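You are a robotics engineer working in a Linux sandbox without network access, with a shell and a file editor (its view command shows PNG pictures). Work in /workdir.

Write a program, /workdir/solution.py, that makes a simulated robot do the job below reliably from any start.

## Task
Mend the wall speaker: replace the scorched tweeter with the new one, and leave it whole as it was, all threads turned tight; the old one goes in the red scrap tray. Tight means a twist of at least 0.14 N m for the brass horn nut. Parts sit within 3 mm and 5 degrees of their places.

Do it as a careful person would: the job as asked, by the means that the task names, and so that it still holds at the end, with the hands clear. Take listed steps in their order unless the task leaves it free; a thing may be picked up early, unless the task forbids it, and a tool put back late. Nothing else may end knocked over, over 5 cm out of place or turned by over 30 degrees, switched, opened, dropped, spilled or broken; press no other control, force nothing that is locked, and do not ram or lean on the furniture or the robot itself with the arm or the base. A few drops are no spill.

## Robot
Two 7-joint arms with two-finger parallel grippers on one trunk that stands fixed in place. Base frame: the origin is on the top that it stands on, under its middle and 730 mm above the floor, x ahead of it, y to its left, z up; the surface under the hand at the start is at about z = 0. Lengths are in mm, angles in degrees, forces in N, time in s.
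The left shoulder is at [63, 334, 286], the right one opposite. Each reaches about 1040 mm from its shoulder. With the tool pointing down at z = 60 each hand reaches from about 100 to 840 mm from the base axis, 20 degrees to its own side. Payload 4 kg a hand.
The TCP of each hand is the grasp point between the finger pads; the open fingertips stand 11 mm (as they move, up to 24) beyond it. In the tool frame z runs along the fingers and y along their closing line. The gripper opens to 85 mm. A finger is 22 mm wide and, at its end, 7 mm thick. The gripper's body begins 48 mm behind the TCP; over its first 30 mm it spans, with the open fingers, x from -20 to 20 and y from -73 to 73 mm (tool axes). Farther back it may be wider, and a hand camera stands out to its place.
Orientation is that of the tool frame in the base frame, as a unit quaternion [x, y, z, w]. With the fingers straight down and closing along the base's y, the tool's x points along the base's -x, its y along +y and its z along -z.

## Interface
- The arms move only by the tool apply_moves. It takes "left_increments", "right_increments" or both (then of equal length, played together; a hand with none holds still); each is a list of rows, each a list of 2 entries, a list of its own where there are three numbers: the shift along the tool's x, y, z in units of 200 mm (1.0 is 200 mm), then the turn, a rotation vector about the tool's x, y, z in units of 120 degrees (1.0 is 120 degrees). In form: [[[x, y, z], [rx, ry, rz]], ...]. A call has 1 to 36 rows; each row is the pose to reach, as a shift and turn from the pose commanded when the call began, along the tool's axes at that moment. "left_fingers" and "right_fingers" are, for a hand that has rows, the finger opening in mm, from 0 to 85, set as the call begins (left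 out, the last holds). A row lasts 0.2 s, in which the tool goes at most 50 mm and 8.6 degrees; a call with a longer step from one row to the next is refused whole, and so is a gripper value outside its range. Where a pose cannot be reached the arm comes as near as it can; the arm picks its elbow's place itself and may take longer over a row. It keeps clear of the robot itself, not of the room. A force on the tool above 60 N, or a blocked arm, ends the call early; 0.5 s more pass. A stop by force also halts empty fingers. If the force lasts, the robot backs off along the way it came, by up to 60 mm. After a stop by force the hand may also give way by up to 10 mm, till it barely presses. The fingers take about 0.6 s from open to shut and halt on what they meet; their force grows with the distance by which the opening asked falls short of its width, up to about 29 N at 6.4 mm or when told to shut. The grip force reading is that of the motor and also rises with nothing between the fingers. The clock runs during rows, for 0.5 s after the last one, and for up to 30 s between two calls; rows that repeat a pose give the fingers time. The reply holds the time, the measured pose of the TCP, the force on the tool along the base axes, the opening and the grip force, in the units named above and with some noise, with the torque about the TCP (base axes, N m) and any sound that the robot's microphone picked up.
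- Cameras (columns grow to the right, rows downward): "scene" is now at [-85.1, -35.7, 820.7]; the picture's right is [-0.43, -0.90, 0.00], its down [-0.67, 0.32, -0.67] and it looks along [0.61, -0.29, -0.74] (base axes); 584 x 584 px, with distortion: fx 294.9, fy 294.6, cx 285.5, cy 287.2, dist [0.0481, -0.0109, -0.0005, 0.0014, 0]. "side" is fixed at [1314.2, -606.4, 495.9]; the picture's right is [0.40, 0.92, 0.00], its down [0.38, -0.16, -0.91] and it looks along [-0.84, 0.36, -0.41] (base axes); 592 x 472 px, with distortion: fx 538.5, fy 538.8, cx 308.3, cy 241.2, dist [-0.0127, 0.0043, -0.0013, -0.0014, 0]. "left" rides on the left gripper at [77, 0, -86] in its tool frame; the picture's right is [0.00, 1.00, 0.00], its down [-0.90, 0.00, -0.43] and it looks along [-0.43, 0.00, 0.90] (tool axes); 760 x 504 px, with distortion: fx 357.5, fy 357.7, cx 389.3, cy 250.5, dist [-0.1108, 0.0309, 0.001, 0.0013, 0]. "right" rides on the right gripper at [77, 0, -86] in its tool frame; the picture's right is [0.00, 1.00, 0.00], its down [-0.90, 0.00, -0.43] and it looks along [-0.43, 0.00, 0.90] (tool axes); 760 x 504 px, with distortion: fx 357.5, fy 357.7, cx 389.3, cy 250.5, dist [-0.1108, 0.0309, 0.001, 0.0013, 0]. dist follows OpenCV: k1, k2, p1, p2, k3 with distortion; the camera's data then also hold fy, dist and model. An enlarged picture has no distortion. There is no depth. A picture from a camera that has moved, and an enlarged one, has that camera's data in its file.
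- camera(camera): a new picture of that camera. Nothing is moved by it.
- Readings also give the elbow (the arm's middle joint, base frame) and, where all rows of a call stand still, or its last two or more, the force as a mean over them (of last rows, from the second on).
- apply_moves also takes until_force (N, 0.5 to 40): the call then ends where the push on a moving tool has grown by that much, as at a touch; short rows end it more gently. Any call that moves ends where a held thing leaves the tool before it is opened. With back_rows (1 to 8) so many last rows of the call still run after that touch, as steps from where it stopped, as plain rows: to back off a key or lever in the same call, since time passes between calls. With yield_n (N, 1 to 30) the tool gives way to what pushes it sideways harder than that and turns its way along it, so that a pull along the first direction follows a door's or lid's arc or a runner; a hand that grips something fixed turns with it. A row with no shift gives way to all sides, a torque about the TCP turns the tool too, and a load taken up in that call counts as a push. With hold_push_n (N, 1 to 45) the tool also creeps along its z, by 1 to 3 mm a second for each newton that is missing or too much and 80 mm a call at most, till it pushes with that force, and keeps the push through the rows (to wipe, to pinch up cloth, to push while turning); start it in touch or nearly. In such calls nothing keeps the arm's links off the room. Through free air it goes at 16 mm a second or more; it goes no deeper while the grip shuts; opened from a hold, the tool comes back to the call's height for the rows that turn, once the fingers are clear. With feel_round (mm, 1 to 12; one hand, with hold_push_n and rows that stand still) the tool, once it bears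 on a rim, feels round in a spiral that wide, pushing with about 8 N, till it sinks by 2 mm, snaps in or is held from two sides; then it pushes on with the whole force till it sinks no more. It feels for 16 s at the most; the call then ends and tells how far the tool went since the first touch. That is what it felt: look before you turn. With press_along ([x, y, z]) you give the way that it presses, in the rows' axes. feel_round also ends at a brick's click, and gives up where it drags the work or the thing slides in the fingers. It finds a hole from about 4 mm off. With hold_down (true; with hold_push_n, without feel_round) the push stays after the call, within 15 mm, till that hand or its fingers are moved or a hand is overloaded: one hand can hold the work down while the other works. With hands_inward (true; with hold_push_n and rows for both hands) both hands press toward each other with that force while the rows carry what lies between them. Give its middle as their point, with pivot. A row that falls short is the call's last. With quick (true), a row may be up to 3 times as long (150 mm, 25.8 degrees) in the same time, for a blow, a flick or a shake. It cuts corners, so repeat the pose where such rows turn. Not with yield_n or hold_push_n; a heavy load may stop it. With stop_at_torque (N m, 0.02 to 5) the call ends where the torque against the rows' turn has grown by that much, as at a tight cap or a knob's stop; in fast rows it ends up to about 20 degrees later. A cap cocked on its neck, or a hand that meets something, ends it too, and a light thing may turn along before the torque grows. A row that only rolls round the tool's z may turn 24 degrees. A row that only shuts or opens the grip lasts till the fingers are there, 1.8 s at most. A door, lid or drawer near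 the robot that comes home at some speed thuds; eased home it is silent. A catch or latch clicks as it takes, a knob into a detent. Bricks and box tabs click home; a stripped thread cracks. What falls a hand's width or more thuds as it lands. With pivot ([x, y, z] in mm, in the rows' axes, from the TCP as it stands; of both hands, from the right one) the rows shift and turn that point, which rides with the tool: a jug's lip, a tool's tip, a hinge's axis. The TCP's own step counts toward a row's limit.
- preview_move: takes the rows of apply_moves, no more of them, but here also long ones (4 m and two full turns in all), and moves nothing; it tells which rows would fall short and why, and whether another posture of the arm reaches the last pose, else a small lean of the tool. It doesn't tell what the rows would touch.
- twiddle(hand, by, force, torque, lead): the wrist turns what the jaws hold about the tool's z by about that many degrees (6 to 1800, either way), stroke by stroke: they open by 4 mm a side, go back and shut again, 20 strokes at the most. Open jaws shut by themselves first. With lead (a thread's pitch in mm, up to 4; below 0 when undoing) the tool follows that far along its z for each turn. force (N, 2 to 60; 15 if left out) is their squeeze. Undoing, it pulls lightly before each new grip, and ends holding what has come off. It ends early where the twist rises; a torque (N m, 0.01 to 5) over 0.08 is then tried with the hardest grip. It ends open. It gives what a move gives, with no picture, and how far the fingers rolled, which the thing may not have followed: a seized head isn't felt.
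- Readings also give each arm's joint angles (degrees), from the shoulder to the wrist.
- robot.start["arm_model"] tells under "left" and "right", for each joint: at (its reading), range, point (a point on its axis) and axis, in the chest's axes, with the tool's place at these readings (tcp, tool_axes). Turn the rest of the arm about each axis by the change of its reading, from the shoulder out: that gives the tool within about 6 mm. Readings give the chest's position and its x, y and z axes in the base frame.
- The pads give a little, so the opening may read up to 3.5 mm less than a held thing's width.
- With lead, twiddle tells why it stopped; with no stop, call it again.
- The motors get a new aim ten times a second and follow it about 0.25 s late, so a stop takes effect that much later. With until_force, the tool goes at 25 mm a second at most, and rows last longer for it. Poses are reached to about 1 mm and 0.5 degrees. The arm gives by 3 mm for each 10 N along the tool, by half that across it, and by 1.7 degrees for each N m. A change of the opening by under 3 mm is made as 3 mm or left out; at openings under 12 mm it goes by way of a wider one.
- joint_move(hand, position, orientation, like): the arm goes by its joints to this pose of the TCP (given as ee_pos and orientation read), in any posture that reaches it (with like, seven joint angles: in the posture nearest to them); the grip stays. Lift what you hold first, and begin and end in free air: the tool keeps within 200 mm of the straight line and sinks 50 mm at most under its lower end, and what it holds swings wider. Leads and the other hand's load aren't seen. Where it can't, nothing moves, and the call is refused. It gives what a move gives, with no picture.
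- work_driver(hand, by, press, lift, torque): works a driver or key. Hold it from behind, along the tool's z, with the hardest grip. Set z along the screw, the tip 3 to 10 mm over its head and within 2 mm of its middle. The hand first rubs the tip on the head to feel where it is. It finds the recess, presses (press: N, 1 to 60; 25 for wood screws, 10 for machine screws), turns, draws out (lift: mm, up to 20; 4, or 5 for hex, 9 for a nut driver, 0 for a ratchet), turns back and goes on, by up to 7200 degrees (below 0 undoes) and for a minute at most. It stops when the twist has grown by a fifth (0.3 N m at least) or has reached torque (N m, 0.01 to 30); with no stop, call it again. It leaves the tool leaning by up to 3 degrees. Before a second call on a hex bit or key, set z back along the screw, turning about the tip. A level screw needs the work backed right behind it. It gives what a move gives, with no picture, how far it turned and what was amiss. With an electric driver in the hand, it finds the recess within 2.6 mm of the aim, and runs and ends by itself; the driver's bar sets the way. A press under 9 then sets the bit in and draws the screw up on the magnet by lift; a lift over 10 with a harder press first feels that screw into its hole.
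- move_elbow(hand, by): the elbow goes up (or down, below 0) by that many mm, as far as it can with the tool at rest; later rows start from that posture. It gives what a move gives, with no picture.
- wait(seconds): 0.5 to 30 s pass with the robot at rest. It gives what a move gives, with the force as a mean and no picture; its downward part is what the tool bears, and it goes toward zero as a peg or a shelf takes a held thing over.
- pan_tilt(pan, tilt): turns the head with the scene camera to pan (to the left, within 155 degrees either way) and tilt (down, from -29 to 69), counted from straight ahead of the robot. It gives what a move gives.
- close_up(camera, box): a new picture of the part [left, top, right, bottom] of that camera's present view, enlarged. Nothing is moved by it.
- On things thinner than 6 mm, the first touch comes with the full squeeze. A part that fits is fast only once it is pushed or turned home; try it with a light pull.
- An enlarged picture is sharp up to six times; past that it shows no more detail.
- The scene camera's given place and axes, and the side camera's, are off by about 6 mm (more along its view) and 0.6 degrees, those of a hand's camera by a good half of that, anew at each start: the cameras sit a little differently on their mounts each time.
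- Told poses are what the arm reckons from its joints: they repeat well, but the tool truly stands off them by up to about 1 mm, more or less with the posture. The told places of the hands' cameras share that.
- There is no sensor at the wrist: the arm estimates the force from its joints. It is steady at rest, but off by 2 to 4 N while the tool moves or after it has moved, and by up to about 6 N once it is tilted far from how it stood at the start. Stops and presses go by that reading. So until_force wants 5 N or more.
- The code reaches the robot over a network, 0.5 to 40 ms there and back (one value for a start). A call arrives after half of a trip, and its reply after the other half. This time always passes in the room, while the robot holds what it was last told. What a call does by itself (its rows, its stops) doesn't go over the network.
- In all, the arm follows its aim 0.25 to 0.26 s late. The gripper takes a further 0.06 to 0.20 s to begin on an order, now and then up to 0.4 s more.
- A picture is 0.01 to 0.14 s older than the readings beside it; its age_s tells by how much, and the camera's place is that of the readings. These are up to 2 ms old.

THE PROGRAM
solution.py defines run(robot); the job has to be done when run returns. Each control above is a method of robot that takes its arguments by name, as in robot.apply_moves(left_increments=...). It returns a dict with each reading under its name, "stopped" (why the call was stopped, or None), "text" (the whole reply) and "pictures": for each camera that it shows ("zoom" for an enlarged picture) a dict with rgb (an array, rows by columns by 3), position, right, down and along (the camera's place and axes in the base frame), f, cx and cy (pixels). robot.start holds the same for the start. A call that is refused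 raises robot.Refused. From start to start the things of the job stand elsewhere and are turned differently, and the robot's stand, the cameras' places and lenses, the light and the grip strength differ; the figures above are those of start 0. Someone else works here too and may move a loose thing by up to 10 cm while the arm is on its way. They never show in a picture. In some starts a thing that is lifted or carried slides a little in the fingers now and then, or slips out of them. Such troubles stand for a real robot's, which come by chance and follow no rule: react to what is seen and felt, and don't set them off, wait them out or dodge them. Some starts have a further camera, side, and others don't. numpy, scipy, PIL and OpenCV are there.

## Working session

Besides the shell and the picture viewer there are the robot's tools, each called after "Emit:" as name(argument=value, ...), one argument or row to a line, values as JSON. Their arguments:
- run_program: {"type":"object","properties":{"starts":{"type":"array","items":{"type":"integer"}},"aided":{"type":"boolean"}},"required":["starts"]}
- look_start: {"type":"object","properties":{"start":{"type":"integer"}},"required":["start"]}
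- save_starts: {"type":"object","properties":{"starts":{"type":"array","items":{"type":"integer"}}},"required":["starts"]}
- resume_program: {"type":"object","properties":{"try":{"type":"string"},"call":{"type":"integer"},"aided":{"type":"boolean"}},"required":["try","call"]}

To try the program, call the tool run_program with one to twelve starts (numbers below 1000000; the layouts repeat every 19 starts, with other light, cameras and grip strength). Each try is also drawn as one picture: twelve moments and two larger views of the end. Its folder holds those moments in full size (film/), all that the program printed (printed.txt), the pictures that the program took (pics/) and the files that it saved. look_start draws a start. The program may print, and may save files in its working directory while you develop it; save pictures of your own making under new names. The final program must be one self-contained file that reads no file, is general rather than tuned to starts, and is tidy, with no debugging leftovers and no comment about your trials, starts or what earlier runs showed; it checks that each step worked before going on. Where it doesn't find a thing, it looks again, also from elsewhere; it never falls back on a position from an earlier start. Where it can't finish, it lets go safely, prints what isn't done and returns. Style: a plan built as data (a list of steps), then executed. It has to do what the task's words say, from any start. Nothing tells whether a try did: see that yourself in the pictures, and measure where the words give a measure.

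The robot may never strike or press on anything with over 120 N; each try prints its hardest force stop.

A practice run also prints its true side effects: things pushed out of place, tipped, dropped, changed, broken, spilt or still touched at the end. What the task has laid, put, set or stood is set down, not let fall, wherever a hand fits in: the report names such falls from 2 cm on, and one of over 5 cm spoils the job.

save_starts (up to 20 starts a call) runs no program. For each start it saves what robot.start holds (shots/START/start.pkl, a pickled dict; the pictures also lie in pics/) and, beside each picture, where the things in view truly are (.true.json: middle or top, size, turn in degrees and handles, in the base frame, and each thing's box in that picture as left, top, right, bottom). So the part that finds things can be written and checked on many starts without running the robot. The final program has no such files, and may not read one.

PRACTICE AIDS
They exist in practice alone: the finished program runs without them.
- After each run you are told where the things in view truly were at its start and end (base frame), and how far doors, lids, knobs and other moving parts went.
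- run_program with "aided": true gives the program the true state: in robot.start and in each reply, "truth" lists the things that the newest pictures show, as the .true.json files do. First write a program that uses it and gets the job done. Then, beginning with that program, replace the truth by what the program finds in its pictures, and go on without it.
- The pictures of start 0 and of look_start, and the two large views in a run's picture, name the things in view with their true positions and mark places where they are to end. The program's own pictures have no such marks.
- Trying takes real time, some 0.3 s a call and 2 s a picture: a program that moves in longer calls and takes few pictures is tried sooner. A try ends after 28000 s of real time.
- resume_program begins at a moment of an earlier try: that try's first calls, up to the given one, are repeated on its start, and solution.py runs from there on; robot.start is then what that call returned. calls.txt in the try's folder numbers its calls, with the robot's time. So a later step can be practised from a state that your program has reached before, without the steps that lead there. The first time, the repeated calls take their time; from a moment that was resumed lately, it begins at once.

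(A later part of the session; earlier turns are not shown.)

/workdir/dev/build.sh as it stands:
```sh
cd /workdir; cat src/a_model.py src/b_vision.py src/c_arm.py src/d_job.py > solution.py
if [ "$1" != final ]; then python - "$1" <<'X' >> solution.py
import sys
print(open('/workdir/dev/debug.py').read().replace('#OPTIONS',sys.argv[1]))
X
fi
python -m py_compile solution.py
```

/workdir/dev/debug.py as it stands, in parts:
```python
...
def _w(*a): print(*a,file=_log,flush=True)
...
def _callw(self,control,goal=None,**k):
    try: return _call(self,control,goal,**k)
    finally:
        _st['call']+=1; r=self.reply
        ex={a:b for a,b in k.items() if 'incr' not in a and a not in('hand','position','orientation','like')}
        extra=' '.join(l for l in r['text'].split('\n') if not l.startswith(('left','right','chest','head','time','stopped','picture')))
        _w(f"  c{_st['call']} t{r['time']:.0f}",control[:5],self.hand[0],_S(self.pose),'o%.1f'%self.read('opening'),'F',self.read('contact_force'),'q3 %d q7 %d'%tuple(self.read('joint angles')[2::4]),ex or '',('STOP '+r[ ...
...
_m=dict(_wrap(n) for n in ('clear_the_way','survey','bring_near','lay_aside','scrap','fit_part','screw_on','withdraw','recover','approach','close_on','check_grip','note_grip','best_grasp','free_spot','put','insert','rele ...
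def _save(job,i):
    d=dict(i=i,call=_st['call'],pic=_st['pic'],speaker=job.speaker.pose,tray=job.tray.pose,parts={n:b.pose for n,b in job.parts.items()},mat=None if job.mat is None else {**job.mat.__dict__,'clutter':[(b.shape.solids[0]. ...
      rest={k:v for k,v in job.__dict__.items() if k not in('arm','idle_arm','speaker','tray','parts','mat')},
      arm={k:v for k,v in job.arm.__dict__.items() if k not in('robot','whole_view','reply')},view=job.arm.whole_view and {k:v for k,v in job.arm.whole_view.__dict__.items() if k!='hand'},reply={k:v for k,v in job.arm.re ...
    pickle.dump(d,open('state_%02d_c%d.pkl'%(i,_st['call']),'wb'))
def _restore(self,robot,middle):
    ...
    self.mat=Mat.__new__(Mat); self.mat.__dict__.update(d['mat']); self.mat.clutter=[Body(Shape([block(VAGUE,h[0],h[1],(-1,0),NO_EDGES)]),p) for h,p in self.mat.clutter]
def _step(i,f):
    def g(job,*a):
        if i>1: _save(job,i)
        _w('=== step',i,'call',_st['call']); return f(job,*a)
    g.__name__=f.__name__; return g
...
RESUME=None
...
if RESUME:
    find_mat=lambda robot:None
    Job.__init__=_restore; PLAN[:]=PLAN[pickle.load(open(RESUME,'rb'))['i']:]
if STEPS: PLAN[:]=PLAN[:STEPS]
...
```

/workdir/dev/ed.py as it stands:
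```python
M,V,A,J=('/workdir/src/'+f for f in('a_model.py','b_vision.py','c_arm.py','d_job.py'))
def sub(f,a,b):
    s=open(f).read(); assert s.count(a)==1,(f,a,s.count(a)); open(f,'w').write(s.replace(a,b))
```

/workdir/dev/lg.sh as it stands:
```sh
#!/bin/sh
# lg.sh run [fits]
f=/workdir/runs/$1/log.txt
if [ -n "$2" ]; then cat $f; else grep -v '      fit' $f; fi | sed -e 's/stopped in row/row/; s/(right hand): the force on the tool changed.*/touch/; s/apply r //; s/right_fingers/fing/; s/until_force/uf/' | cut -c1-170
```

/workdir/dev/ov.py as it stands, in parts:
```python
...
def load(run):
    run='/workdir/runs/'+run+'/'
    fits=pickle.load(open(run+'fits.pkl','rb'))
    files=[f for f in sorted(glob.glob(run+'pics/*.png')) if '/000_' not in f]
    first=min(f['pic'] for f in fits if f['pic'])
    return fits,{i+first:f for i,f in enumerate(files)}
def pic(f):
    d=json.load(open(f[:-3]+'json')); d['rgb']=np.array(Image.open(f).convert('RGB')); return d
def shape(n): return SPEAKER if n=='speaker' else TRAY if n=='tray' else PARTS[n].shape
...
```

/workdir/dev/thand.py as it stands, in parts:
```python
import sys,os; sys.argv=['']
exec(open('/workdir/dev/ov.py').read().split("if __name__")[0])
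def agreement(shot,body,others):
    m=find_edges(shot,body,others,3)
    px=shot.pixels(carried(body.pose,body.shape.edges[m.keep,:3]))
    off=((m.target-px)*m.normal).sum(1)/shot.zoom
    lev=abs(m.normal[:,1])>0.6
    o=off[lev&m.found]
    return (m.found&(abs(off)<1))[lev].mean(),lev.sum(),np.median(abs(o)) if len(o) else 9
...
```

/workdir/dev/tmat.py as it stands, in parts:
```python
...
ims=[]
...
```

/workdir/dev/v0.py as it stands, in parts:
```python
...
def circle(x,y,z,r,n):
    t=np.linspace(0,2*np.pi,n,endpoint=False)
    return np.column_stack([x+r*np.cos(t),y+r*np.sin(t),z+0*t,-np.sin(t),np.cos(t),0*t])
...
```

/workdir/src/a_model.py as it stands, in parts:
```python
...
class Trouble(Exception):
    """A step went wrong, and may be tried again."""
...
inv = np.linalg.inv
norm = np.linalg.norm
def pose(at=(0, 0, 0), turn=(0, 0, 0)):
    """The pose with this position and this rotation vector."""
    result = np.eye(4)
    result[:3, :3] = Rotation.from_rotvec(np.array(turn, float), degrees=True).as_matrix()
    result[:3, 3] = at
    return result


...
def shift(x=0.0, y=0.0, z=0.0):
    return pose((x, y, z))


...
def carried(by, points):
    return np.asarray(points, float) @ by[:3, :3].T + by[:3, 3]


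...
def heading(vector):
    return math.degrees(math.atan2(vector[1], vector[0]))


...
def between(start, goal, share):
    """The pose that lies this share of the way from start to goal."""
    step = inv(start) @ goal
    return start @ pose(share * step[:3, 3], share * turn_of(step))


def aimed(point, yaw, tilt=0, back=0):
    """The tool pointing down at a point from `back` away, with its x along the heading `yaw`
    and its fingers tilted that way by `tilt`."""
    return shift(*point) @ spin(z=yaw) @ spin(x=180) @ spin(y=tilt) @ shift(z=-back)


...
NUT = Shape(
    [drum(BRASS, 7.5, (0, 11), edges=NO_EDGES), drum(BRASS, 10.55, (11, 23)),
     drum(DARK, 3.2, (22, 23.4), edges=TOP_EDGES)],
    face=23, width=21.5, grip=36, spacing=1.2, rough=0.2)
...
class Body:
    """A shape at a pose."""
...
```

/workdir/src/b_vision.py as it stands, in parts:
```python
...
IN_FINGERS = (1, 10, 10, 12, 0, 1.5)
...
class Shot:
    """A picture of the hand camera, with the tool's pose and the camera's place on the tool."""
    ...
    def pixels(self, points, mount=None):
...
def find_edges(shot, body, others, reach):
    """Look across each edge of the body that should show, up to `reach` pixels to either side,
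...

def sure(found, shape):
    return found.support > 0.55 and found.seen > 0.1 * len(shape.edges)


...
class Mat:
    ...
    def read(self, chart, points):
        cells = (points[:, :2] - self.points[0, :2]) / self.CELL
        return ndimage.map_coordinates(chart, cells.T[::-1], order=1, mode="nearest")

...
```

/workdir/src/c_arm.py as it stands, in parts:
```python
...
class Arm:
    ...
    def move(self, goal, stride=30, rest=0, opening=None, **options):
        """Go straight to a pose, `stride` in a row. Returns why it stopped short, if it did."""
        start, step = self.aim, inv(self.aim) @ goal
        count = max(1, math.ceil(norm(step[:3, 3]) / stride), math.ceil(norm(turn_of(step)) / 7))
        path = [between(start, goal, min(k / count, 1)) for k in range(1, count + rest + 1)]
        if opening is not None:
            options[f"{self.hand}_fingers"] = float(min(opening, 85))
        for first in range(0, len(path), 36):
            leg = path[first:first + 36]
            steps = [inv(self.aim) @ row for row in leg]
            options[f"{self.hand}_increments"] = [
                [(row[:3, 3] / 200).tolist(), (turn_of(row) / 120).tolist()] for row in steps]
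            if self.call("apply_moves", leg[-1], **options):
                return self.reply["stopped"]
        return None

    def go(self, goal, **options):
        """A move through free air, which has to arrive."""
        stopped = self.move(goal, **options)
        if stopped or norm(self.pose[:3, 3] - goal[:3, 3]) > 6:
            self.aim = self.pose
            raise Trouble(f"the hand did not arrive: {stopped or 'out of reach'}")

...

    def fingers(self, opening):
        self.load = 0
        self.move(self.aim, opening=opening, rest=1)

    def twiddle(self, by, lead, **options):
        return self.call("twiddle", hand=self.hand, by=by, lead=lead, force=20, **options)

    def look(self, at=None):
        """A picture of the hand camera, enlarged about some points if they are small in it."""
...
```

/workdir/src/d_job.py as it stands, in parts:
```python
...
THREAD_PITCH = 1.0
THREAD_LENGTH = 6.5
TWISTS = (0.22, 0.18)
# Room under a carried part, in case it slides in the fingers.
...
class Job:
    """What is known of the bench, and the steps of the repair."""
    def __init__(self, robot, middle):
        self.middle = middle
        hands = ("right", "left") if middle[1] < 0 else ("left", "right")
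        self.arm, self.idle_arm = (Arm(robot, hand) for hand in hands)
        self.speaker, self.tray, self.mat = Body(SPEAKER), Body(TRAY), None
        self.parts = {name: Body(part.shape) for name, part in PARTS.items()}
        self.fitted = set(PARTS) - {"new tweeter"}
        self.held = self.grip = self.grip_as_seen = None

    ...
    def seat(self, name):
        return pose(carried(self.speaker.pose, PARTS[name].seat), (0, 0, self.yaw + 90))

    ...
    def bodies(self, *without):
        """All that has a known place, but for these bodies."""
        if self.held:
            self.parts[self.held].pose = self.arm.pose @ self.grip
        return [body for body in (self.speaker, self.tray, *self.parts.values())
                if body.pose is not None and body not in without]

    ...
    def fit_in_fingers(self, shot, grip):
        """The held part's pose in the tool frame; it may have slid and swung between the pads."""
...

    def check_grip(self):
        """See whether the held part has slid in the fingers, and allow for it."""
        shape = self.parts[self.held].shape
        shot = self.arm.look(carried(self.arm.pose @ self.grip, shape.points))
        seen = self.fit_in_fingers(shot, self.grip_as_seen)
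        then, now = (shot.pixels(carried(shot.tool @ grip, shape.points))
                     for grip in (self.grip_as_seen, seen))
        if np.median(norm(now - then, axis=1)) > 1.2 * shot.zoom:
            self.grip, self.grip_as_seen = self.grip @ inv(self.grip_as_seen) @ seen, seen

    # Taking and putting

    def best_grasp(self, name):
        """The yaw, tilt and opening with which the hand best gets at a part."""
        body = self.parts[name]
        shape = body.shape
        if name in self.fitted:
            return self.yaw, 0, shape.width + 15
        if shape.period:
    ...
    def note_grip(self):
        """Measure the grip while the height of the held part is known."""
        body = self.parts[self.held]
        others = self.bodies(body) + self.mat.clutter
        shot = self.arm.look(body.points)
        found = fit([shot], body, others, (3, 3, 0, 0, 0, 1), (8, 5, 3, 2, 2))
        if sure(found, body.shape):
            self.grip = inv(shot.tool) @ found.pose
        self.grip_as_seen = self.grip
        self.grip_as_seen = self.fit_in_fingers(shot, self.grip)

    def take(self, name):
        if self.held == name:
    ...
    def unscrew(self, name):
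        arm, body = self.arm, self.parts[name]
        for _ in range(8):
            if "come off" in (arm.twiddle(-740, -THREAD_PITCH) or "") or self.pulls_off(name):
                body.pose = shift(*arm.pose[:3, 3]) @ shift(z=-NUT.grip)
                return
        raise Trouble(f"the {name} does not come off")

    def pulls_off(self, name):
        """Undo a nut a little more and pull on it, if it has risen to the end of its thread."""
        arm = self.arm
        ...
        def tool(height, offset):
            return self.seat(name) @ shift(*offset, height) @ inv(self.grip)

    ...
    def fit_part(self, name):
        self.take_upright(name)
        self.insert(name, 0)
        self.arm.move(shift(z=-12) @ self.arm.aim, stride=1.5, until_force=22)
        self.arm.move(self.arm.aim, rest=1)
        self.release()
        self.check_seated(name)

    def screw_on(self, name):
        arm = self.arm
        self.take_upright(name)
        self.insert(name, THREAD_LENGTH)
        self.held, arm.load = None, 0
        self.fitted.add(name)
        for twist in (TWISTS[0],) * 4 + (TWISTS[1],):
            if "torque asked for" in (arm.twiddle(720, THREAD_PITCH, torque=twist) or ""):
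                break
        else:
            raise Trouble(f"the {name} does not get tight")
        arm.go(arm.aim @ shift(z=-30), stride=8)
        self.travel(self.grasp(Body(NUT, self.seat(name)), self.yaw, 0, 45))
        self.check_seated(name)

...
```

View /workdir/pics/m.png

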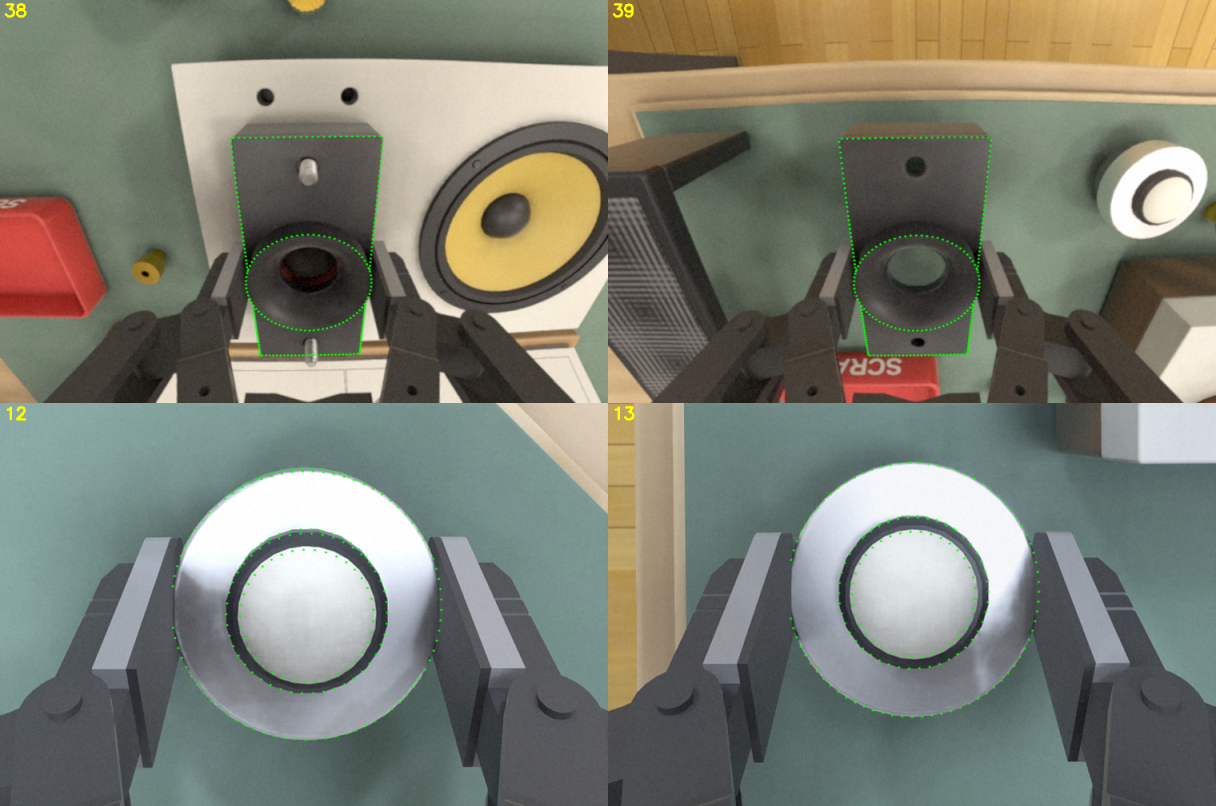

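```bash
cd /workdir && python - <<'X'
exec(open('dev/ed.py').read())
sub(V,'''def sure(found, shape):''','''def agreement(shot, body, others):
    """The share of the body's edges across the picture that show just where they should."""
    match = find_edges(shot, body, others, 3)
    off = norm(match.target - shot.pixels(carried(body.pose, body.shape.edges[match.keep, :3])), axis=1)
    across = abs(match.normal[:, 1]) > 0.6
    return (across & match.found & (off < shot.zoom)).sum() / max(1, across.sum())


def sure(found, shape):''')
sub(J,'''        seen = self.fit_in_fingers(shot, self.grip_as_seen)
''','''        if self.agreement_in_fingers(shot) > 0.55 * self.agreed:
            return
        seen = self.fit_in_fingers(shot, self.grip_as_seen)
''')
sub(J,'''            self.grip, self.grip_as_seen = self.grip @ inv(self.grip_as_seen) @ seen, seen
''','''            self.grip, self.grip_as_seen = self.grip @ inv(self.grip_as_seen) @ seen, seen
            self.agreed = self.agreement_in_fingers(shot)

    def agreement_in_fingers(self, shot):
        body = self.parts[self.held]
        return agreement(shot, Body(body.shape, shot.tool @ self.grip_as_seen),
                         self.bodies(body) + self.mat.clutter)
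''')
sub(J,'''        self.grip_as_seen = self.fit_in_fingers(shot, self.grip)
''','''        self.grip_as_seen = self.fit_in_fingers(shot, self.grip)
        self.agreed = self.agreement_in_fingers(shot)
''')
sub(J,'''        self.arm.move(shift(z=-12) @ self.arm.aim, stride=1.5, until_force=22)
        self.arm.move(self.arm.aim, rest=1)
''','''        for depth in (8, 12, 16, 20) if name == "guard" else (8,):
            self.arm.press(depth)
''')
sub(A,'''        path = [between(start, goal, min(k / count, 1)) for k in range(1, count + rest + 1)]
        if opening is not None:
            options[f"{self.hand}_fingers"] = float(min(opening, 85))
''','''        if opening is not None:
            options[f"{self.hand}_fingers"] = float(min(opening, 85))
        return self.follow([between(start, goal, min(k / count, 1))
                            for k in range(1, count + rest + 1)], **options)

    def follow(self, path, **options):
''')
sub(A,'''    def fingers(self''','''    def press(self, depth):
        """Aim this far below what the hand rests on, and come back: some 1.5 N for each mm."""
        self.follow([shift(z=-depth * share) @ self.aim for share in (0.3, 0.6, 0.8, 1, 1, 1, 0.5, 0, 0)])

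    def fingers(self''')
X
sh dev/build.sh "ATTEMPTS=2; RESUME='/workdir/runs/020_start3/state_08_c161.pkl'"
```

```text
(no output)
```

Emit:
resume_program(
  try="020_start3",
  call=161,
)

```text
start 3: the program ran to its end; ended at 1292 s after 174 calls; force stops 0; side effects: none; picture: runs/025_start3/film.png
truly, at the start (base frame, mm): new tweeter middle [764.0, -603.0, 29.0], turned 23.0 degrees; tweeter spacer ring middle [614.0, -407.0, 88.0], turned 135.0 degrees; horn plate middle [614.0, -407.0, 90.0], turned 135.0 degrees; brass horn nut middle [648.0, -373.0, 110.0], turned 135.0 degrees; brass horn nut middle [581.0, -441.0, 110.0], turned 135.0 degrees; tweeter guard middle [614.0, -407.0, 98.0], turned 135.0 degrees; scorched tweeter middle [614.0, -407.0, 73.0], turned 135.0 degrees; horn scrap top [408.0, -271.0, 14.0], turned 135.0 degrees; speaker leaflet middle [465.0, -595.0, 173.0], turned 135.0 degrees; red scrap tray middle [408.0, -271.0, 25.0], turned 135.0 degrees; repair work board middle [581.0, -479.0, 20.0], turned 135.0 degrees; wall speaker middle [663.0, -455.0, 61.0], turned 135.0 degrees
truly, at the end (base frame, mm): new tweeter middle [615.0, -407.0, 73.0], turned 98.0 degrees; tweeter spacer ring middle [615.0, -406.0, 88.0], turned 135.0 degrees; horn plate middle [615.0, -406.0, 90.0], turned 135.0 degrees; brass horn nut middle [648.0, -372.0, 110.0], turned 94.0 degrees; brass horn nut middle [581.0, -440.0, 110.0], turned 74.0 degrees; tweeter guard middle [614.0, -406.0, 98.0], turned 135.0 degrees; scorched tweeter middle [410.0, -269.0, 33.0], turned 135.0 degrees; horn scrap top [408.0, -271.0, 14.0], turned 135.0 degrees; wall speaker middle [663.0, -454.0, 61.0], turned 135.0 degrees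; speaker leaflet middle [466.0, -595.0, 173.0], turned 135.0 degrees; repair work board middle [581.0, -479.0, 20.0], turned 135.0 degrees; red scrap tray middle [408.0, -271.0, 25.0], turned 135.0 degrees; clip microphone box middle [444.0, 484.0, 16.0], turned 49.0 degrees
The speaker is mended.
real s 485
```

```bash
cd /workdir && sh dev/lg.sh 025_start3 f | sed -n '/=== step 9/,$p' | awk '/^> insert/{p=1} /^=== step/{p=0} p' | grep -v 'fit speaker\|PIC\|^> \(best_grasp\|note_grip\|check_grip\|release\)\| grip ' | cut -c1-200 | sed 's/q3 [-0-9]* //' | head -120; grep twidd runs/025_start3/log.txt | cut -c60-300
```

```text
> insert new tweeter
  c199 t755 [69.0 -149.4 168.0 y-90.0 t-0.3 -0.2] o51.7 F [-0.2, 1.3, -1.1] q7 32   
  c200 t758 [-0.4 -0.3 169.0 y-90.1 t-0.3 -0.2] o51.7 F [0.6, 1.6, -2.0] q7 46   
  c201 t759 [-0.3 -0.2 127.5 y-90.1 t-0.3 -0.2] o51.7 F [0.1, 2.1, -0.5] q7 46   
      fit new tweeter p55 [-0.1 -1.0 91.3 y-0.2 t0.0 -1.7] d [-0.03 -1.02  0.17] [-1.92 -0.    0.  ] sup 0.58 88 free 111101
  c204 t761 [-0.3 -0.3 110.1 y-90.1 t-2.5 -0.5] o51.7 F [1.2, 1.2, -0.6] q7 44   
  c205 t764 [-0.8 -0.3 91.1 y-90.1 t-2.2 -0.2] o51.7 F [-0.7, 0.4, 0.6] q7 44 {'uf': 5} STOP row 11 touch
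  c206 t765 [-0.2 -0.2 91.0 y-89.9 t-2.1 -0.1] o51.7 F [0.3, 0.7, 0.6] q7 44 {'uf': 5} STOP row 2 touch
  c207 t767 [-0.5 -0.5 91.3 y-89.9 t-2.3 -0.5] o51.7 F [0.3, 0.1, 1.3] q7 44   
  c208 t769 [-0.5 -0.5 91.1 y-89.9 t-2.3 -0.5] o66.3 F [0.0, 0.6, 1.1] q7 44 {'fing': 66.0}  
  c209 t770 [-0.8 -1.7 121.0 y-89.9 t-2.3 -0.5] o66.3 F [-0.3, -1.3, 0.1] q7 45   
  c210 t771 [-0.8 -3.6 166.2 y-89.9 t-2.3 -0.5] o66.3 F [0.1, 0.8, -0.8] q7 45   
> check_seated new tweeter
      fit new tweeter p56 [-0.1 0.6 52.5 y0.0 t0.9 -1.3] d [-0.07  0.58 -1.55] [-1.25 -0.9   0.  ] sup 0.71 124 free 111111
> insert spacer ring
  c222 t785 [148.1 -30.1 130.7 y-90.0 t-0.3 -0.5] o52.1 F [0.4, 1.2, -0.8] q7 31   
  c223 t787 [-1.0 -0.4 135.6 y-90.0 t-0.3 -0.7] o52.1 F [0.5, 0.5, 0.1] q7 46   
  c226 t789 [-0.3 -0.8 118.3 y-90.0 t-0.3 -0.7] o52.1 F [1.0, 0.9, 2.3] q7 46   
  c227 t791 [-0.1 -0.8 103.4 y-89.9 t-0.3 -0.7] o52.1 F [0.8, 1.1, 1.9] q7 46 {'uf': 5} STOP row 8 touch
  c228 t792 [-0.1 -0.8 103.4 y-89.9 t-0.3 -0.7] o52.1 F [1.0, 0.9, 1.8] q7 46 {'uf': 5} STOP row 2 touch
  c229 t795 [-0.4 -1.0 103.4 y-90.0 t-0.3 -0.7] o52.1 F [1.1, 0.9, 1.7] q7 46   
  c230 t796 [-0.4 -1.0 103.4 y-90.0 t-0.3 -0.7] o65.5 F [1.1, 1.0, 1.4] q7 46 {'fing': 66.0}  
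  c231 t797 [-0.4 -1.1 134.2 y-89.9 t-0.4 -0.6] o65.5 F [0.1, 0.4, 0.2] q7 46   
  c232 t798 [-1.9 -1.3 178.5 y-89.9 t-0.3 -0.7] o65.5 F [0.6, 1.7, -0.5] q7 47   
> check_seated spacer ring
      fit spacer ring p63 [-0.2 -1.1 82.4 y-0.0 t-0.6 -0.1] d [-0.22 -1.07  0.39] [-0.09  0.6   0.  ] sup 0.97 113 free 111111
> insert horn plate
  c244 t814 [202.9 -114.0 161.0 y-90.1 t0.1 -0.3] o54.0 F [-0.1, -0.2, 0.1] q7 21   
  c245 t818 [-0.7 -0.3 171.8 y-90.1 t0.1 -0.3] o54.0 F [1.2, 1.1, 0.8] q7 47   
  c248 t819 [-0.6 -0.7 155.0 y-90.2 t0.6 -0.5] o54.0 F [0.6, 0.0, 0.3] q7 47   
  c249 t824 [-0.6 -0.9 109.3 y-90.2 t0.5 -0.5] o54.0 F [0.1, 1.1, 0.8] q7 46 {'uf': 5} STOP row 21 touch
  c250 t825 [-0.6 -1.1 109.0 y-90.3 t0.2 -0.4] o54.0 F [0.4, 0.8, 1.3] q7 46 {'uf': 5} STOP row 2 touch
  c251 t828 [-0.1 -0.9 109.0 y-90.3 t0.2 -0.4] o54.0 F [0.4, 1.0, 0.7] q7 46   
  c252 t829 [-0.1 -0.9 109.0 y-90.3 t0.2 -0.4] o68.8 F [0.6, 0.8, 0.2] q7 46 {'fing': 68.0}  
  c253 t830 [-0.3 -0.8 139.1 y-90.3 t0.3 -0.4] o68.8 F [0.4, 1.6, 0.4] q7 46   
  c254 t832 [-0.8 -0.4 183.8 y-90.3 t0.2 -0.4] o68.8 F [1.2, 2.2, 1.8] q7 47   
> check_seated horn plate
      fit horn plate p70 [-0.1 -0.7 70.5 y-0.2 t0.0 -0.2] d [-0.11 -0.72  0.49] [-0.24 -0.01 -0.21] sup 1.00 147 free 111111
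> insert first nut
  c266 t846 [-1.2 -118.7 160.3 y-89.9 t0.2 0.2] o19.9 F [1.2, 1.8, -0.1] q7 40   
  c267 t847 [0.2 -46.7 169.0 y-89.9 t0.4 0.3] o19.9 F [0.5, 0.4, -0.8] q7 44   
  c270 t849 [0.5 -47.0 151.7 y-90.0 t0.3 0.2] o19.9 F [1.0, 0.6, 0.0] q7 43   
  c271 t851 [0.0 -47.3 139.8 y-90.0 t0.3 0.2] o19.9 F [-0.2, 1.6, 1.7] q7 43 {'uf': 5} STOP row 7 touch
  c272 t852 [0.0 -47.3 139.8 y-89.9 t0.3 0.2] o19.9 F [-0.1, 1.5, 1.6] q7 43 {'uf': 5} STOP row 4 touch
  c273 t900 twidd r [0.1 -47.7 138.6 y89.8 t-0.7 -0.8] o30.8 F [-0.2, 0.7, 0.1] q7 -114 {'by': 720, 'lead': 1.0, 'force': 20, 'torque': 0.22}  fingers rolled: 720.0
  c274 t956 twidd r [0.5 -47.0 137.7 y89.5 t-0.8 -1.7] o31.2 F [-0.1, 0.6, 0.6] q7 -114 {'by': 720, 'lead': 1.0, 'force': 20, 'torque': 0.22}  fingers rolled: 720.0
  c275 t1014 twidd r [-0.2 -47.7 136.6 y89.6 t-1.7 -2.5] o31.2 F [0.4, 1.3, -0.6] q7 -113 {'by': 720, 'lead': 1.0, 'force': 20, 'torque': 0.22}  fingers rolled: 720
  c276 t1025 twidd r [0.5 -47.4 136.6 y72.2 t-2.4 -1.3] o31.2 F [1.4, 1.2, 1.7] q7 -128 {'by': 720, 'lead': 1.0, 'force': 20, 'torque': 0.22} STOP the twist at the 
  c277 t1026 [1.6 -47.0 166.3 y72.2 t-2.4 -1.3] o31.2 F [0.4, 1.6, -0.4] q7 -129   
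  c278 t1028 [1.2 -46.0 210.3 y72.2 t-2.4 -1.3] o31.2 F [0.6, 0.6, 0.0] q7 -131   
  c279 t1037 joint r [-0.2 -48.0 209.9 y-90.1 t0.1 -0.1] o31.2 F [1.6, -0.6, 0.1] q7 48   
  c280 t1039 [0.4 -48.2 179.2 y-90.1 t0.1 -0.1] o31.2 F [0.5, 1.0, 0.6] q7 48   
> check_seated first nut
      fit first nut p77 [0.2 -48.2 100.0 y0.0 t-0.1 2.5] d [ 0.17 -0.15  2.02] [2.48 0.13 0.  ] sup 0.94 68 free 111111
> insert second nut
  c292 t1053 [118.4 19.8 150.0 y-45.1 t-0.0 -0.2] o21.7 F [1.7, 0.3, 0.2] q7 82   
  c293 t1055 [-0.7 48.7 169.0 y-89.9 t0.3 0.1] o21.7 F [0.1, 0.7, -0.3] q7 57   
  c296 t1057 [-0.2 48.6 152.0 y-89.9 t0.3 0.1] o21.7 F [1.9, 1.2, -0.9] q7 57   
  c297 t1058 [-0.4 48.6 145.9 y-89.9 t0.3 -0.0] o21.7 F [-1.0, 1.1, 1.2] q7 57 {'uf': 5} STOP row 5 touch
  c298 t1060 [-0.1 48.8 139.9 y-89.9 t0.3 -0.0] o21.7 F [-0.7, 0.7, 2.4] q7 57 {'uf': 5} STOP row 4 touch
  c299 t1061 [-0.1 48.8 139.9 y-89.9 t0.3 -0.0] o21.7 F [-0.7, 0.7, 2.4] q7 57 {'uf': 5} STOP row 3 touch
  c300 t1109 twidd r [0.0 48.6 138.6 y90.1 t-0.7 -0.2] o32.5 F [0.3, 0.1, -0.1] q7 -100 {'by': 720, 'lead': 1.0, 'force': 20, 'torque': 0.22}  fingers rolled: 720.0
  c301 t1166 twidd r [0.6 49.1 137.6 y89.5 t-0.8 -1.1] o32.5 F [1.0, 0.5, -0.1] q7 -102 {'by': 720, 'lead': 1.0, 'force': 20, 'torque': 0.22}  fingers rolled: 720.0
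  c302 t1223 twidd r [0.8 48.9 136.1 y89.4 t-1.2 -1.7] o31.9 F [0.1, 1.7, -0.1] q7 -102 {'by': 720, 'lead': 1.0, 'force': 20, 'torque': 0.22}  fingers rolled: 720.0
  c303 t1237 twidd r [0.5 49.3 136.5 y96.5 t-0.8 -1.4] o31.9 F [1.3, 0.8, -0.4] q7 -96 {'by': 720, 'lead': 1.0, 'force': 20, 'torque': 0.22} STOP the twist at the w
  c304 t1238 [1.8 49.8 167.4 y96.5 t-0.8 -1.4] o31.9 F [1.3, -0.2, 1.0] q7 -98   
  c305 t1239 [1.2 50.1 210.2 y96.5 t-0.8 -1.4] o31.9 F [2.0, 1.0, -0.4] q7 -99   
  c306 t1248 joint r [-0.5 47.9 210.2 y-89.9 t0.1 -0.1] o31.9 F [-0.2, 1.0, 0.1] q7 56   
  c307 t1249 [-0.3 47.7 178.7 y-89.9 t0.1 -0.1] o31.9 F [0.7, 0.8, 0.2] q7 56   
> check_seated second nut
      fit first nut p84 [-0.0 49.0 98.4 y0.0 t-0.0 2.8] d [-0.03  1.05  0.45] [ 2.76  0.03 -0.  ] sup 0.94 68 free 111111
> insert guard
  c319 t1266 [308.8 -97.0 220.5 y-89.9 t0.1 -0.1] o53.6 F [1.2, 0.7, -1.8] q7 15   
  c320 t1270 [-0.3 0.8 219.3 y-89.9 t0.1 -0.1] o53.6 F [0.9, -1.0, -0.4] q7 52   
  c321 t1272 [0.1 0.8 167.4 y-89.9 t0.1 -0.1] o53.6 F [0.2, 1.0, 0.3] q7 52   
  c324 t1274 [-0.1 0.9 150.6 y-90.0 t0.1 -0.1] o53.6 F [0.7, 0.9, 0.7] q7 52   
  c325 t1276 [0.0 0.4 138.2 y-90.0 t0.1 0.0] o53.6 F [0.9, 0.5, 0.5] q7 52 {'uf': 5} STOP row 8 touch
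  c326 t1277 [-0.3 0.2 138.3 y-90.0 t0.3 -0.1] o53.6 F [0.5, 1.1, 0.7] q7 52 {'uf': 5} STOP row 3 touch
  c327 t1279 [-0.2 0.4 138.3 y-90.0 t0.4 0.0] o53.6 F [0.6, 0.3, 0.7] q7 52   
  c328 t1282 [0.1 0.6 138.3 y-90.0 t0.3 -0.1] o53.6 F [0.2, 0.6, 0.6] q7 52   
  c329 t1284 [-0.1 0.6 136.6 y-90.0 t0.3 0.1] o53.6 F [0.9, 0.6, -2.4] q7 52   heard: snap
  c330 t1286 [-0.1 0.6 136.6 y-90.0 t0.3 0.1] o53.6 F [0.6, 0.7, -2.6] q7 52   
  c331 t1288 [0.0 0.7 137.7 y-90.0 t0.8 -0.2] o68.4 F [1.0, 1.1, -0.7] q7 52 {'fing': 68.0}  
  c332 t1289 [0.1 1.0 168.3 y-90.0 t0.8 -0.2] o68.4 F [0.1, 0.0, 0.8] q7 52   
  c333 t1290 [0.1 1.1 212.8 y-90.0 t0.8 -0.2] o68.4 F [0.9, 0.9, 0.3] q7 52   
> check_seated guard
      fit guard p91 [0.3 -0.3 61.0 y-0.0 t0.1 -0.4] d [ 0.27 -0.34  0.05] [-0.36 -0.12 -0.02] sup 0.99 160 free 111111
8 F [-0.2, 0.7, 0.1] q3 31 q7 -114 {'by': 720, 'lead': 1.0, 'force': 20, 'torque': 0.22}  fingers rolled: 720.0 strokes: 5
2 F [-0.1, 0.6, 0.6] q3 32 q7 -114 {'by': 720, 'lead': 1.0, 'force': 20, 'torque': 0.22}  fingers rolled: 720.0 strokes: 5
1.2 F [0.4, 1.3, -0.6] q3 32 q7 -113 {'by': 720, 'lead': 1.0, 'force': 20, 'torque': 0.22}  fingers rolled: 720.0 strokes: 5
.2 F [1.4, 1.2, 1.7] q3 35 q7 -128 {'by': 720, 'lead': 1.0, 'force': 20, 'torque': 0.22} STOP the twist at the wrist rose to the torque asked for fingers rolled: 11.0 strokes: 2
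5 F [0.3, 0.1, -0.1] q3 37 q7 -100 {'by': 720, 'lead': 1.0, 'force': 20, 'torque': 0.22}  fingers rolled: 720.0 strokes: 5
5 F [1.0, 0.5, -0.1] q3 35 q7 -102 {'by': 720, 'lead': 1.0, 'force': 20, 'torque': 0.22}  fingers rolled: 720.0 strokes: 5
9 F [0.1, 1.7, -0.1] q3 34 q7 -102 {'by': 720, 'lead': 1.0, 'force': 20, 'torque': 0.22}  fingers rolled: 720.0 strokes: 5
9 F [1.3, 0.8, -0.4] q3 32 q7 -96 {'by': 720, 'lead': 1.0, 'force': 20, 'torque': 0.22} STOP the twist at the wrist rose to the torque asked for fingers rolled: 45.0 strokes: 2
```

View /workdir/runs/025_start3/film.png

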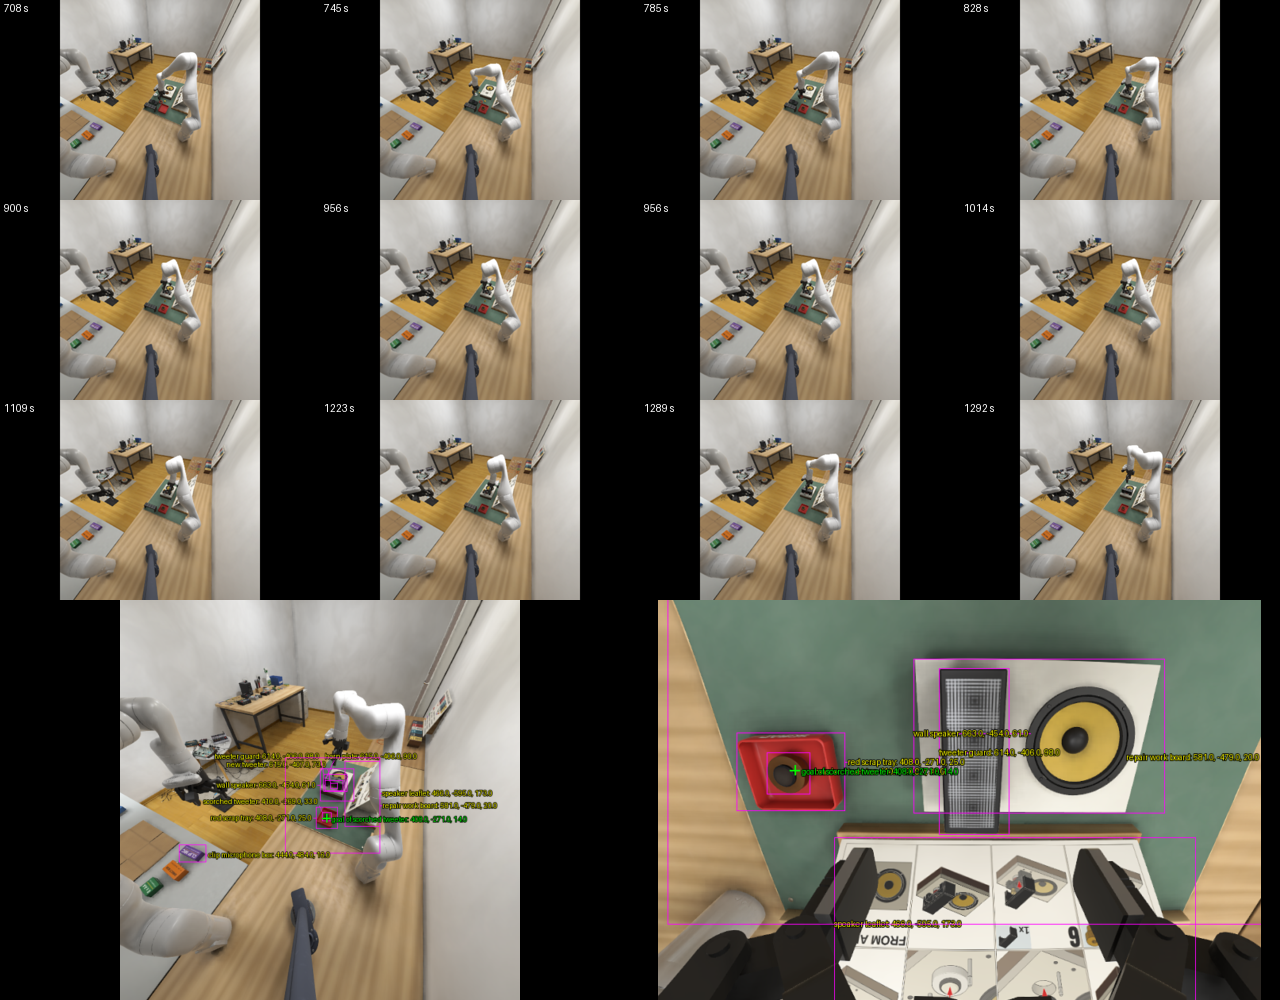

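```bash
cd /workdir && python - <<'X'
exec(open('dev/ed.py').read())
sub('dev/ov.py',"""    first=min(f['pic'] for f in fits if f['pic'])
    return fits,{i+first:f for i,f in enumerate(files)}""","""    ns=[int(l.split()[2]) for l in open(run+'log.txt') if ' PIC ' in l]
    return fits,dict(zip(ns[::-1],files[::-1]))""")
X
cat > dev/tm.py <<'X'
# tm.py run pic [pic..]: show the edge matches at the first in-hand guess
import sys; a=sys.argv[1:]; sys.argv=['']
exec(open('/workdir/dev/ov.py').read().split("if __name__")[0])
fits,files=load(a[0]); ims=[]
for n in map(int,a[1:]):
    g=[f for f in fits if f['pic']==n and f['freedom']==IN_FINGERS]; f=g[0]
    ref=any(x['pic']==n and x['freedom']==(3,3,0,0,0,1) for x in fits)
    s=Shot(pic(files[n]),f['mount'],f['balance'],f['opening']); b=Body(shape(f['name']),f['pose'] if ref else f['guess']); o=[Body(shape(x),c) for x,c in f['others']]
    print(agreement(s,b,o)); m=find_edges(s,b,o,3)
    im=np.ascontiguousarray(pic(files[n])['rgb'][:,:,::-1]); px=s.pixels(carried(b.pose,b.shape.edges[m.keep,:3]))
    for p,t,fo in zip(px,m.target,m.found):
        cv2.circle(im,tuple((p*16).astype(int).tolist()),28,(0,200,0) if fo and norm(p-t)<s.zoom else (0,0,255) if fo else (255,0,0),-1,cv2.LINE_AA,4)
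    ims.append(cv2.resize(im,(760,504)))
cv2.imwrite('pics/ov.png',np.hstack(ims))
X
python dev/tm.py 025_start3 53 55
```

```text
0.725
0.3248407643312102
```

View /workdir/pics/ov.png

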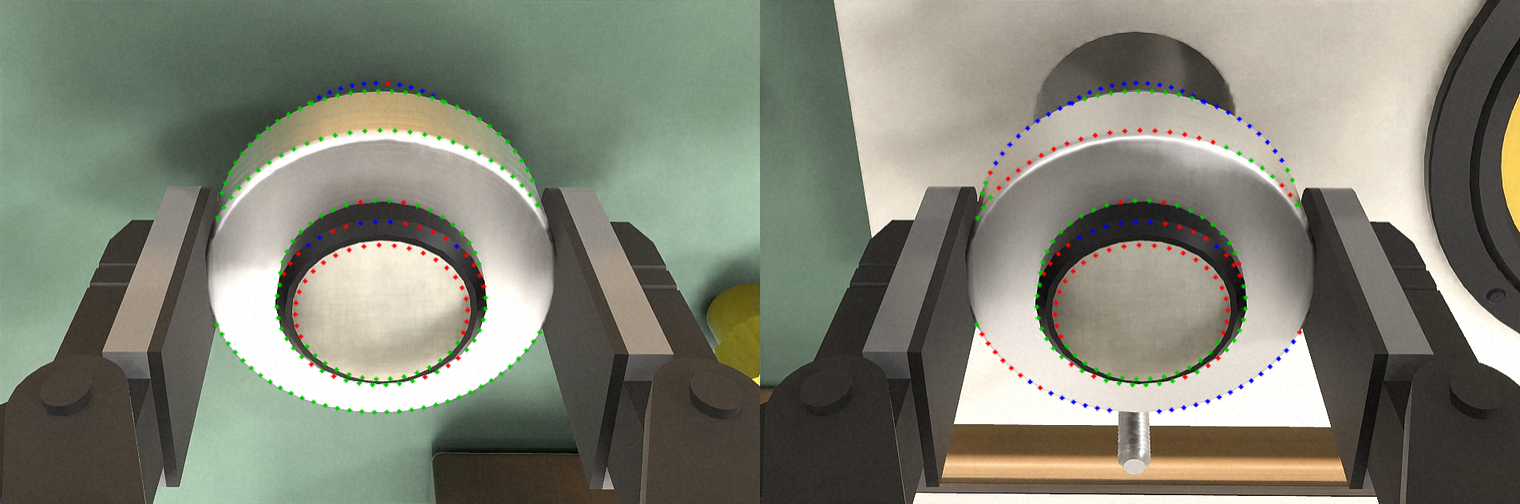

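```bash
cd /workdir && cat > dev/thand.py <<'X'
import sys,os; sys.argv=['']
exec(open('/workdir/dev/ov.py').read().split("if __name__")[0])
def edge_offsets(shot, body, others):
    match = find_edges(shot, body, others, 3)
    off = match.target - shot.pixels(carried(body.pose, body.shape.edges[match.keep, :3]))
    offsets = np.full(len(match.keep), np.nan)
    offsets[match.keep] = np.where(match.found & (abs(match.normal[:, 1]) > 0.6), off[:, 1] / shot.zoom, np.nan)
    return offsets
for run in sorted(os.listdir('runs')):
    if run[:3] not in('019','020','025'): continue
    try: fits,files=load(run)
    except Exception as e: continue
    fs=[f for f in fits if f['freedom']==IN_FINGERS]
    out=[]
    for n in sorted({f['pic'] for f in fs}):
        g=[f for f in fs if f['pic']==n]; f=g[0]; b=max(g,key=lambda f:f['support'])
        ref=any(x['pic']==n and x['freedom']==(3,3,0,0,0,1) for x in fits)
        s=Shot(pic(files[n]),f['mount'],f['balance'],f['opening']); sh=shape(f['name']); O=[Body(shape(a),c) for a,c in f['others']]
        if ref: G=inv(s.tool)@b['pose']; then=edge_offsets(s,Body(sh,b['pose']),O); out.append('| %s/%d'%(f['name'][-5:],np.isfinite(then).sum()))
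        else:
            now=edge_offsets(s,Body(sh,s.tool@G),O)
            out.append('%d:%.2f'%(n,(abs(now-then)<0.7).sum()/np.isfinite(then).sum()))
    print(run[:3]+run[9:],' '.join(out))
X
python dev/thand.py
```

```text
0191 | eeter/97 12:0.95 | guard/60 19:0.00
01910 | eeter/117 11:0.95 | guard/108 17:0.96 | guard/120 24:0.96 | guard/106 30:0.93 | guard/118 37:0.96
01911 | eeter/129 11:0.89 | guard/41 18:0.98 | guard/40 25:1.00 | guard/37 31:1.00 | guard/40 38:1.00
01912 | eeter/136 13:0.89 | guard/69 19:0.97 | guard/110 26:0.83 27:0.77 29:0.85 30:0.76 32:0.84 33:0.77 35:0.79 | guard/112 41:0.89 | guard/110 48:0.88 49:0.76 51:0.86
01913 | eeter/108 11:0.90 | guard/71 17:0.96 | guard/113 24:0.73 | guard/64 30:0.97 | guard/115 37:0.77
0193 
0194 | eeter/123
0195 | eeter/133 11:0.93 | guard/57 17:0.91 | guard/58 24:0.88 | guard/53 30:0.98 | guard/58 37:0.91
0196 | eeter/96 11:0.99 | guard/113 17:0.90 | guard/110 24:0.82 | guard/65 30:0.95 | guard/95 37:0.69
0197 | eeter/97 11:0.92 | guard/58 17:0.88 | guard/58 24:0.91 | guard/57 30:0.93 | guard/58 37:0.91
0198 | eeter/134 11:0.07 | guard/54 17:0.96 | guard/57 24:0.91 | guard/54 30:0.83 | guard/58 37:0.90
0199 
0200 | eeter/135 11:0.94 | guard/107 17:0.99 | t nut/50 23:0.60 | t nut/52
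02010 | eeter/137 13:0.92 | guard/107 19:0.98 | t nut/51 25:0.65 26:0.80 | t nut/51
0203 | eeter/135 11:0.92 | guard/80 17:0.93 | t nut/47 23:0.60 | t nut/51 29:1.00 | plate/47 35:0.83 |  ring/109 41:0.99 | eeter/118
0205 | eeter/133 11:0.94 | guard/56 17:0.89 | t nut/42 27:0.60 | t nut/45 33:0.98 | plate/44 39:0.80 |  ring/109 45:0.99 | eeter/124
0206 | eeter/97 11:1.00 | guard/101 17:0.86 | t nut/50 27:0.48 | t nut/45 33:0.93 | plate/45 39:0.51 |  ring/108 45:1.00 | eeter/117
0209 | eeter/127 13:0.06 | guard/71 19:0.94 | t nut/49 25:0.67
0253 | eeter/111 | eeter/144 55:0.49 |  ring/128 | plate/73 | t nut/52 | t nut/52 | guard/80
```

```bash
cd /workdir && python - <<'X'
exec(open('dev/ed.py').read())
s=open(V).read(); a=s.index('def agreement('); b=s.index('def sure(')
s=s[:a]+'''def edge_offsets(shot, body, others):
    """How far down the picture each level edge of the body shows from where it should."""
    match = find_edges(shot, body, others, 3)
    off = match.target - shot.pixels(carried(body.pose, body.shape.edges[match.keep, :3]))
    usable = match.found & (abs(match.normal[:, 1]) > 0.6)
    offsets = np.full(len(match.keep), np.nan)
    offsets[match.keep] = np.where(usable, off[:, 1] / shot.zoom, np.nan)
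    return offsets


'''+s[b:]; open(V,'w').write(s)
s=open(J).read(); a=s.index('    def check_grip('); b=s.index('    # Taking and putting')
s=s[:a]+'''    def offsets_in_fingers(self, shot):
        body = self.parts[self.held]
        return edge_offsets(shot, Body(body.shape, shot.tool @ self.grip_as_seen),
                            self.bodies(body) + self.mat.clutter)

    def check_grip(self):
        """See whether the held part has slid in the fingers, and allow for it."""
        shot = self.arm.look(carried(self.arm.pose @ self.grip, self.parts[self.held].shape.points))
        unmoved = abs(self.offsets_in_fingers(shot) - self.offsets) < 0.7
        if unmoved.sum() <= 0.3 * np.isfinite(self.offsets).sum():
            seen = self.fit_in_fingers(shot, self.grip_as_seen)
            self.grip, self.grip_as_seen = self.grip @ inv(self.grip_as_seen) @ seen, seen
            self.offsets = self.offsets_in_fingers(shot)

'''+s[b:]; open(J,'w').write(s)
sub(J,'self.agreed = self.agreement_in_fingers(shot)','self.offsets = self.offsets_in_fingers(shot)')
sub(J,'self.held = self.grip = self.grip_as_seen = None','self.held = self.grip = self.grip_as_seen = self.offsets = None')
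sub(J,'''        for depth in (8, 12, 16, 20) if name == "guard" else (8,):
            self.arm.press(depth)
''','''        if name != "guard":
            self.arm.press(7)
        elif not any("snap" in self.arm.press(depth) for depth in (13, 17, 21, 25)):
            raise Trouble("the guard does not snap home")
''')
sub(A,'''0.5, 0, 0)])
''','''0.5, 0, 0)])
        return self.reply["text"]
''')
sub(J,'''        for twist in (TWISTS[0],) * 4 + (TWISTS[1],):
            if "torque asked for" in (arm.twiddle(720, THREAD_PITCH, torque=twist) or ""):
                break
        else:
''','''        for _ in range(8):
            stopped = arm.twiddle(740, THREAD_PITCH, torque=TWIST) or ""
            if "torque asked for" in stopped and abs(arm.reply["fingers rolled"]) < 30:
                break
            height = max(arm.pose[2, 3] - self.seat(name)[2, 3] - 1.5, NUT.grip)
            arm.go(aimed(carried(self.seat(name), (0, 0, height)), heading(arm.pose[:3, 0])), rest=2)
        else:
''')
sub(J,'TWISTS = (0.22, 0.18)','TWIST = 0.25')
sub('dev/debug.py',"""def _step(i,f):
    def g(job,*a):
        if i>1: _save(job,i)
""","""_rec=Job.recover
def _recw(job,*a):
    if job.mat: _save(job,_st['i'],'rec')
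    return _rec(job,*a)
Job.recover=_recw
def _step(i,f):
    def g(job,*a):
        _st['i']=i
        if _st.pop('rec',0): _rec(job)
        if i>1: _save(job,i)
""")
sub('dev/debug.py',"def _save(job,i):","def _save(job,i,tag='state'):")
sub('dev/debug.py',"open('state_%02d_c%d.pkl'%(i,","open(tag+'_%02d_c%d.pkl'%(i,")
sub('dev/debug.py',"    find_mat=lambda robot:None\n","    find_mat=lambda robot:None; _st['rec']='/rec_' in RESUME\n")
sub('dev/debug.py',"        _st['call']+=1; r=self.reply\n","        _st['call']+=1; r=self.reply\n        if control=='twiddle' and not _st.get('tw'): _st['tw']=1; _w(list(r))\n")
X
python - <<'X'
import pickle; d=pickle.load(open('/workdir/runs/025_start3/state_13_c281.pkl','rb')); print(d['reply'].keys())
X
ls runs/025_start3/*.pkl; python - <<'X'
import pickle,glob
for f in glob.glob('/workdir/runs/020_start5/state_04*'): print(f,pickle.load(open(f,'rb'))['reply'].keys())
X
```

```text
dict_keys(['stopped', 'text', 'time', 'left_ee_pos', 'left_orientation', 'left_contact_force', 'left_mean force', 'left_torque', 'left_opening', 'left_gripper_force', 'left_joint angles', 'left_elbow', 'right_ee_pos', 'right_orientation', 'right_contact_force', 'right_mean force', 'right_torque', 'right_opening', 'right_gripper_force', 'right_joint angles', 'right_elbow', "right joints allow a turn about the tool's z of", 'chest position', 'chest axes', 'head pan, tilt'])
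runs/025_start3/fits.pkl
runs/025_start3/state_08_c161.pkl
runs/025_start3/state_09_c187.pkl
runs/025_start3/state_10_c211.pkl
runs/025_start3/state_11_c233.pkl
runs/025_start3/state_12_c255.pkl
runs/025_start3/state_13_c281.pkl
runs/025_start3/state_14_c308.pkl
runs/025_start3/state_15_c334.pkl
/workdir/runs/020_start5/state_04_c79.pkl dict_keys(['stopped', 'text', 'time', 'left_ee_pos', 'left_orientation', 'left_contact_force', 'left_torque', 'left_opening', 'left_gripper_force', 'left_joint angles', 'left_elbow', 'right_ee_pos', 'right_orientation', 'right_contact_force', 'right_torque', 'right_opening', 'right_gripper_force', 'right_joint angles', 'right_elbow', "right joints allow a turn about the tool's z of", 'chest position', 'chest axes', 'head pan, tilt'])
/workdir/runs/020_start5/state_04_c62.pkl dict_keys(['stopped', 'text', 'time', 'left_ee_pos', 'left_orientation', 'left_contact_force', 'left_mean force', 'left_torque', 'left_opening', 'left_gripper_force', 'left_joint angles', 'left_elbow', 'right_ee_pos', 'right_orientation', 'right_contact_force', 'right_mean force', 'right_torque', 'right_opening', 'right_gripper_force', 'right_joint angles', 'right_elbow', "right joints allow a turn about the tool's z of", 'chest position', 'chest axes', 'head pan, tilt'])
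```

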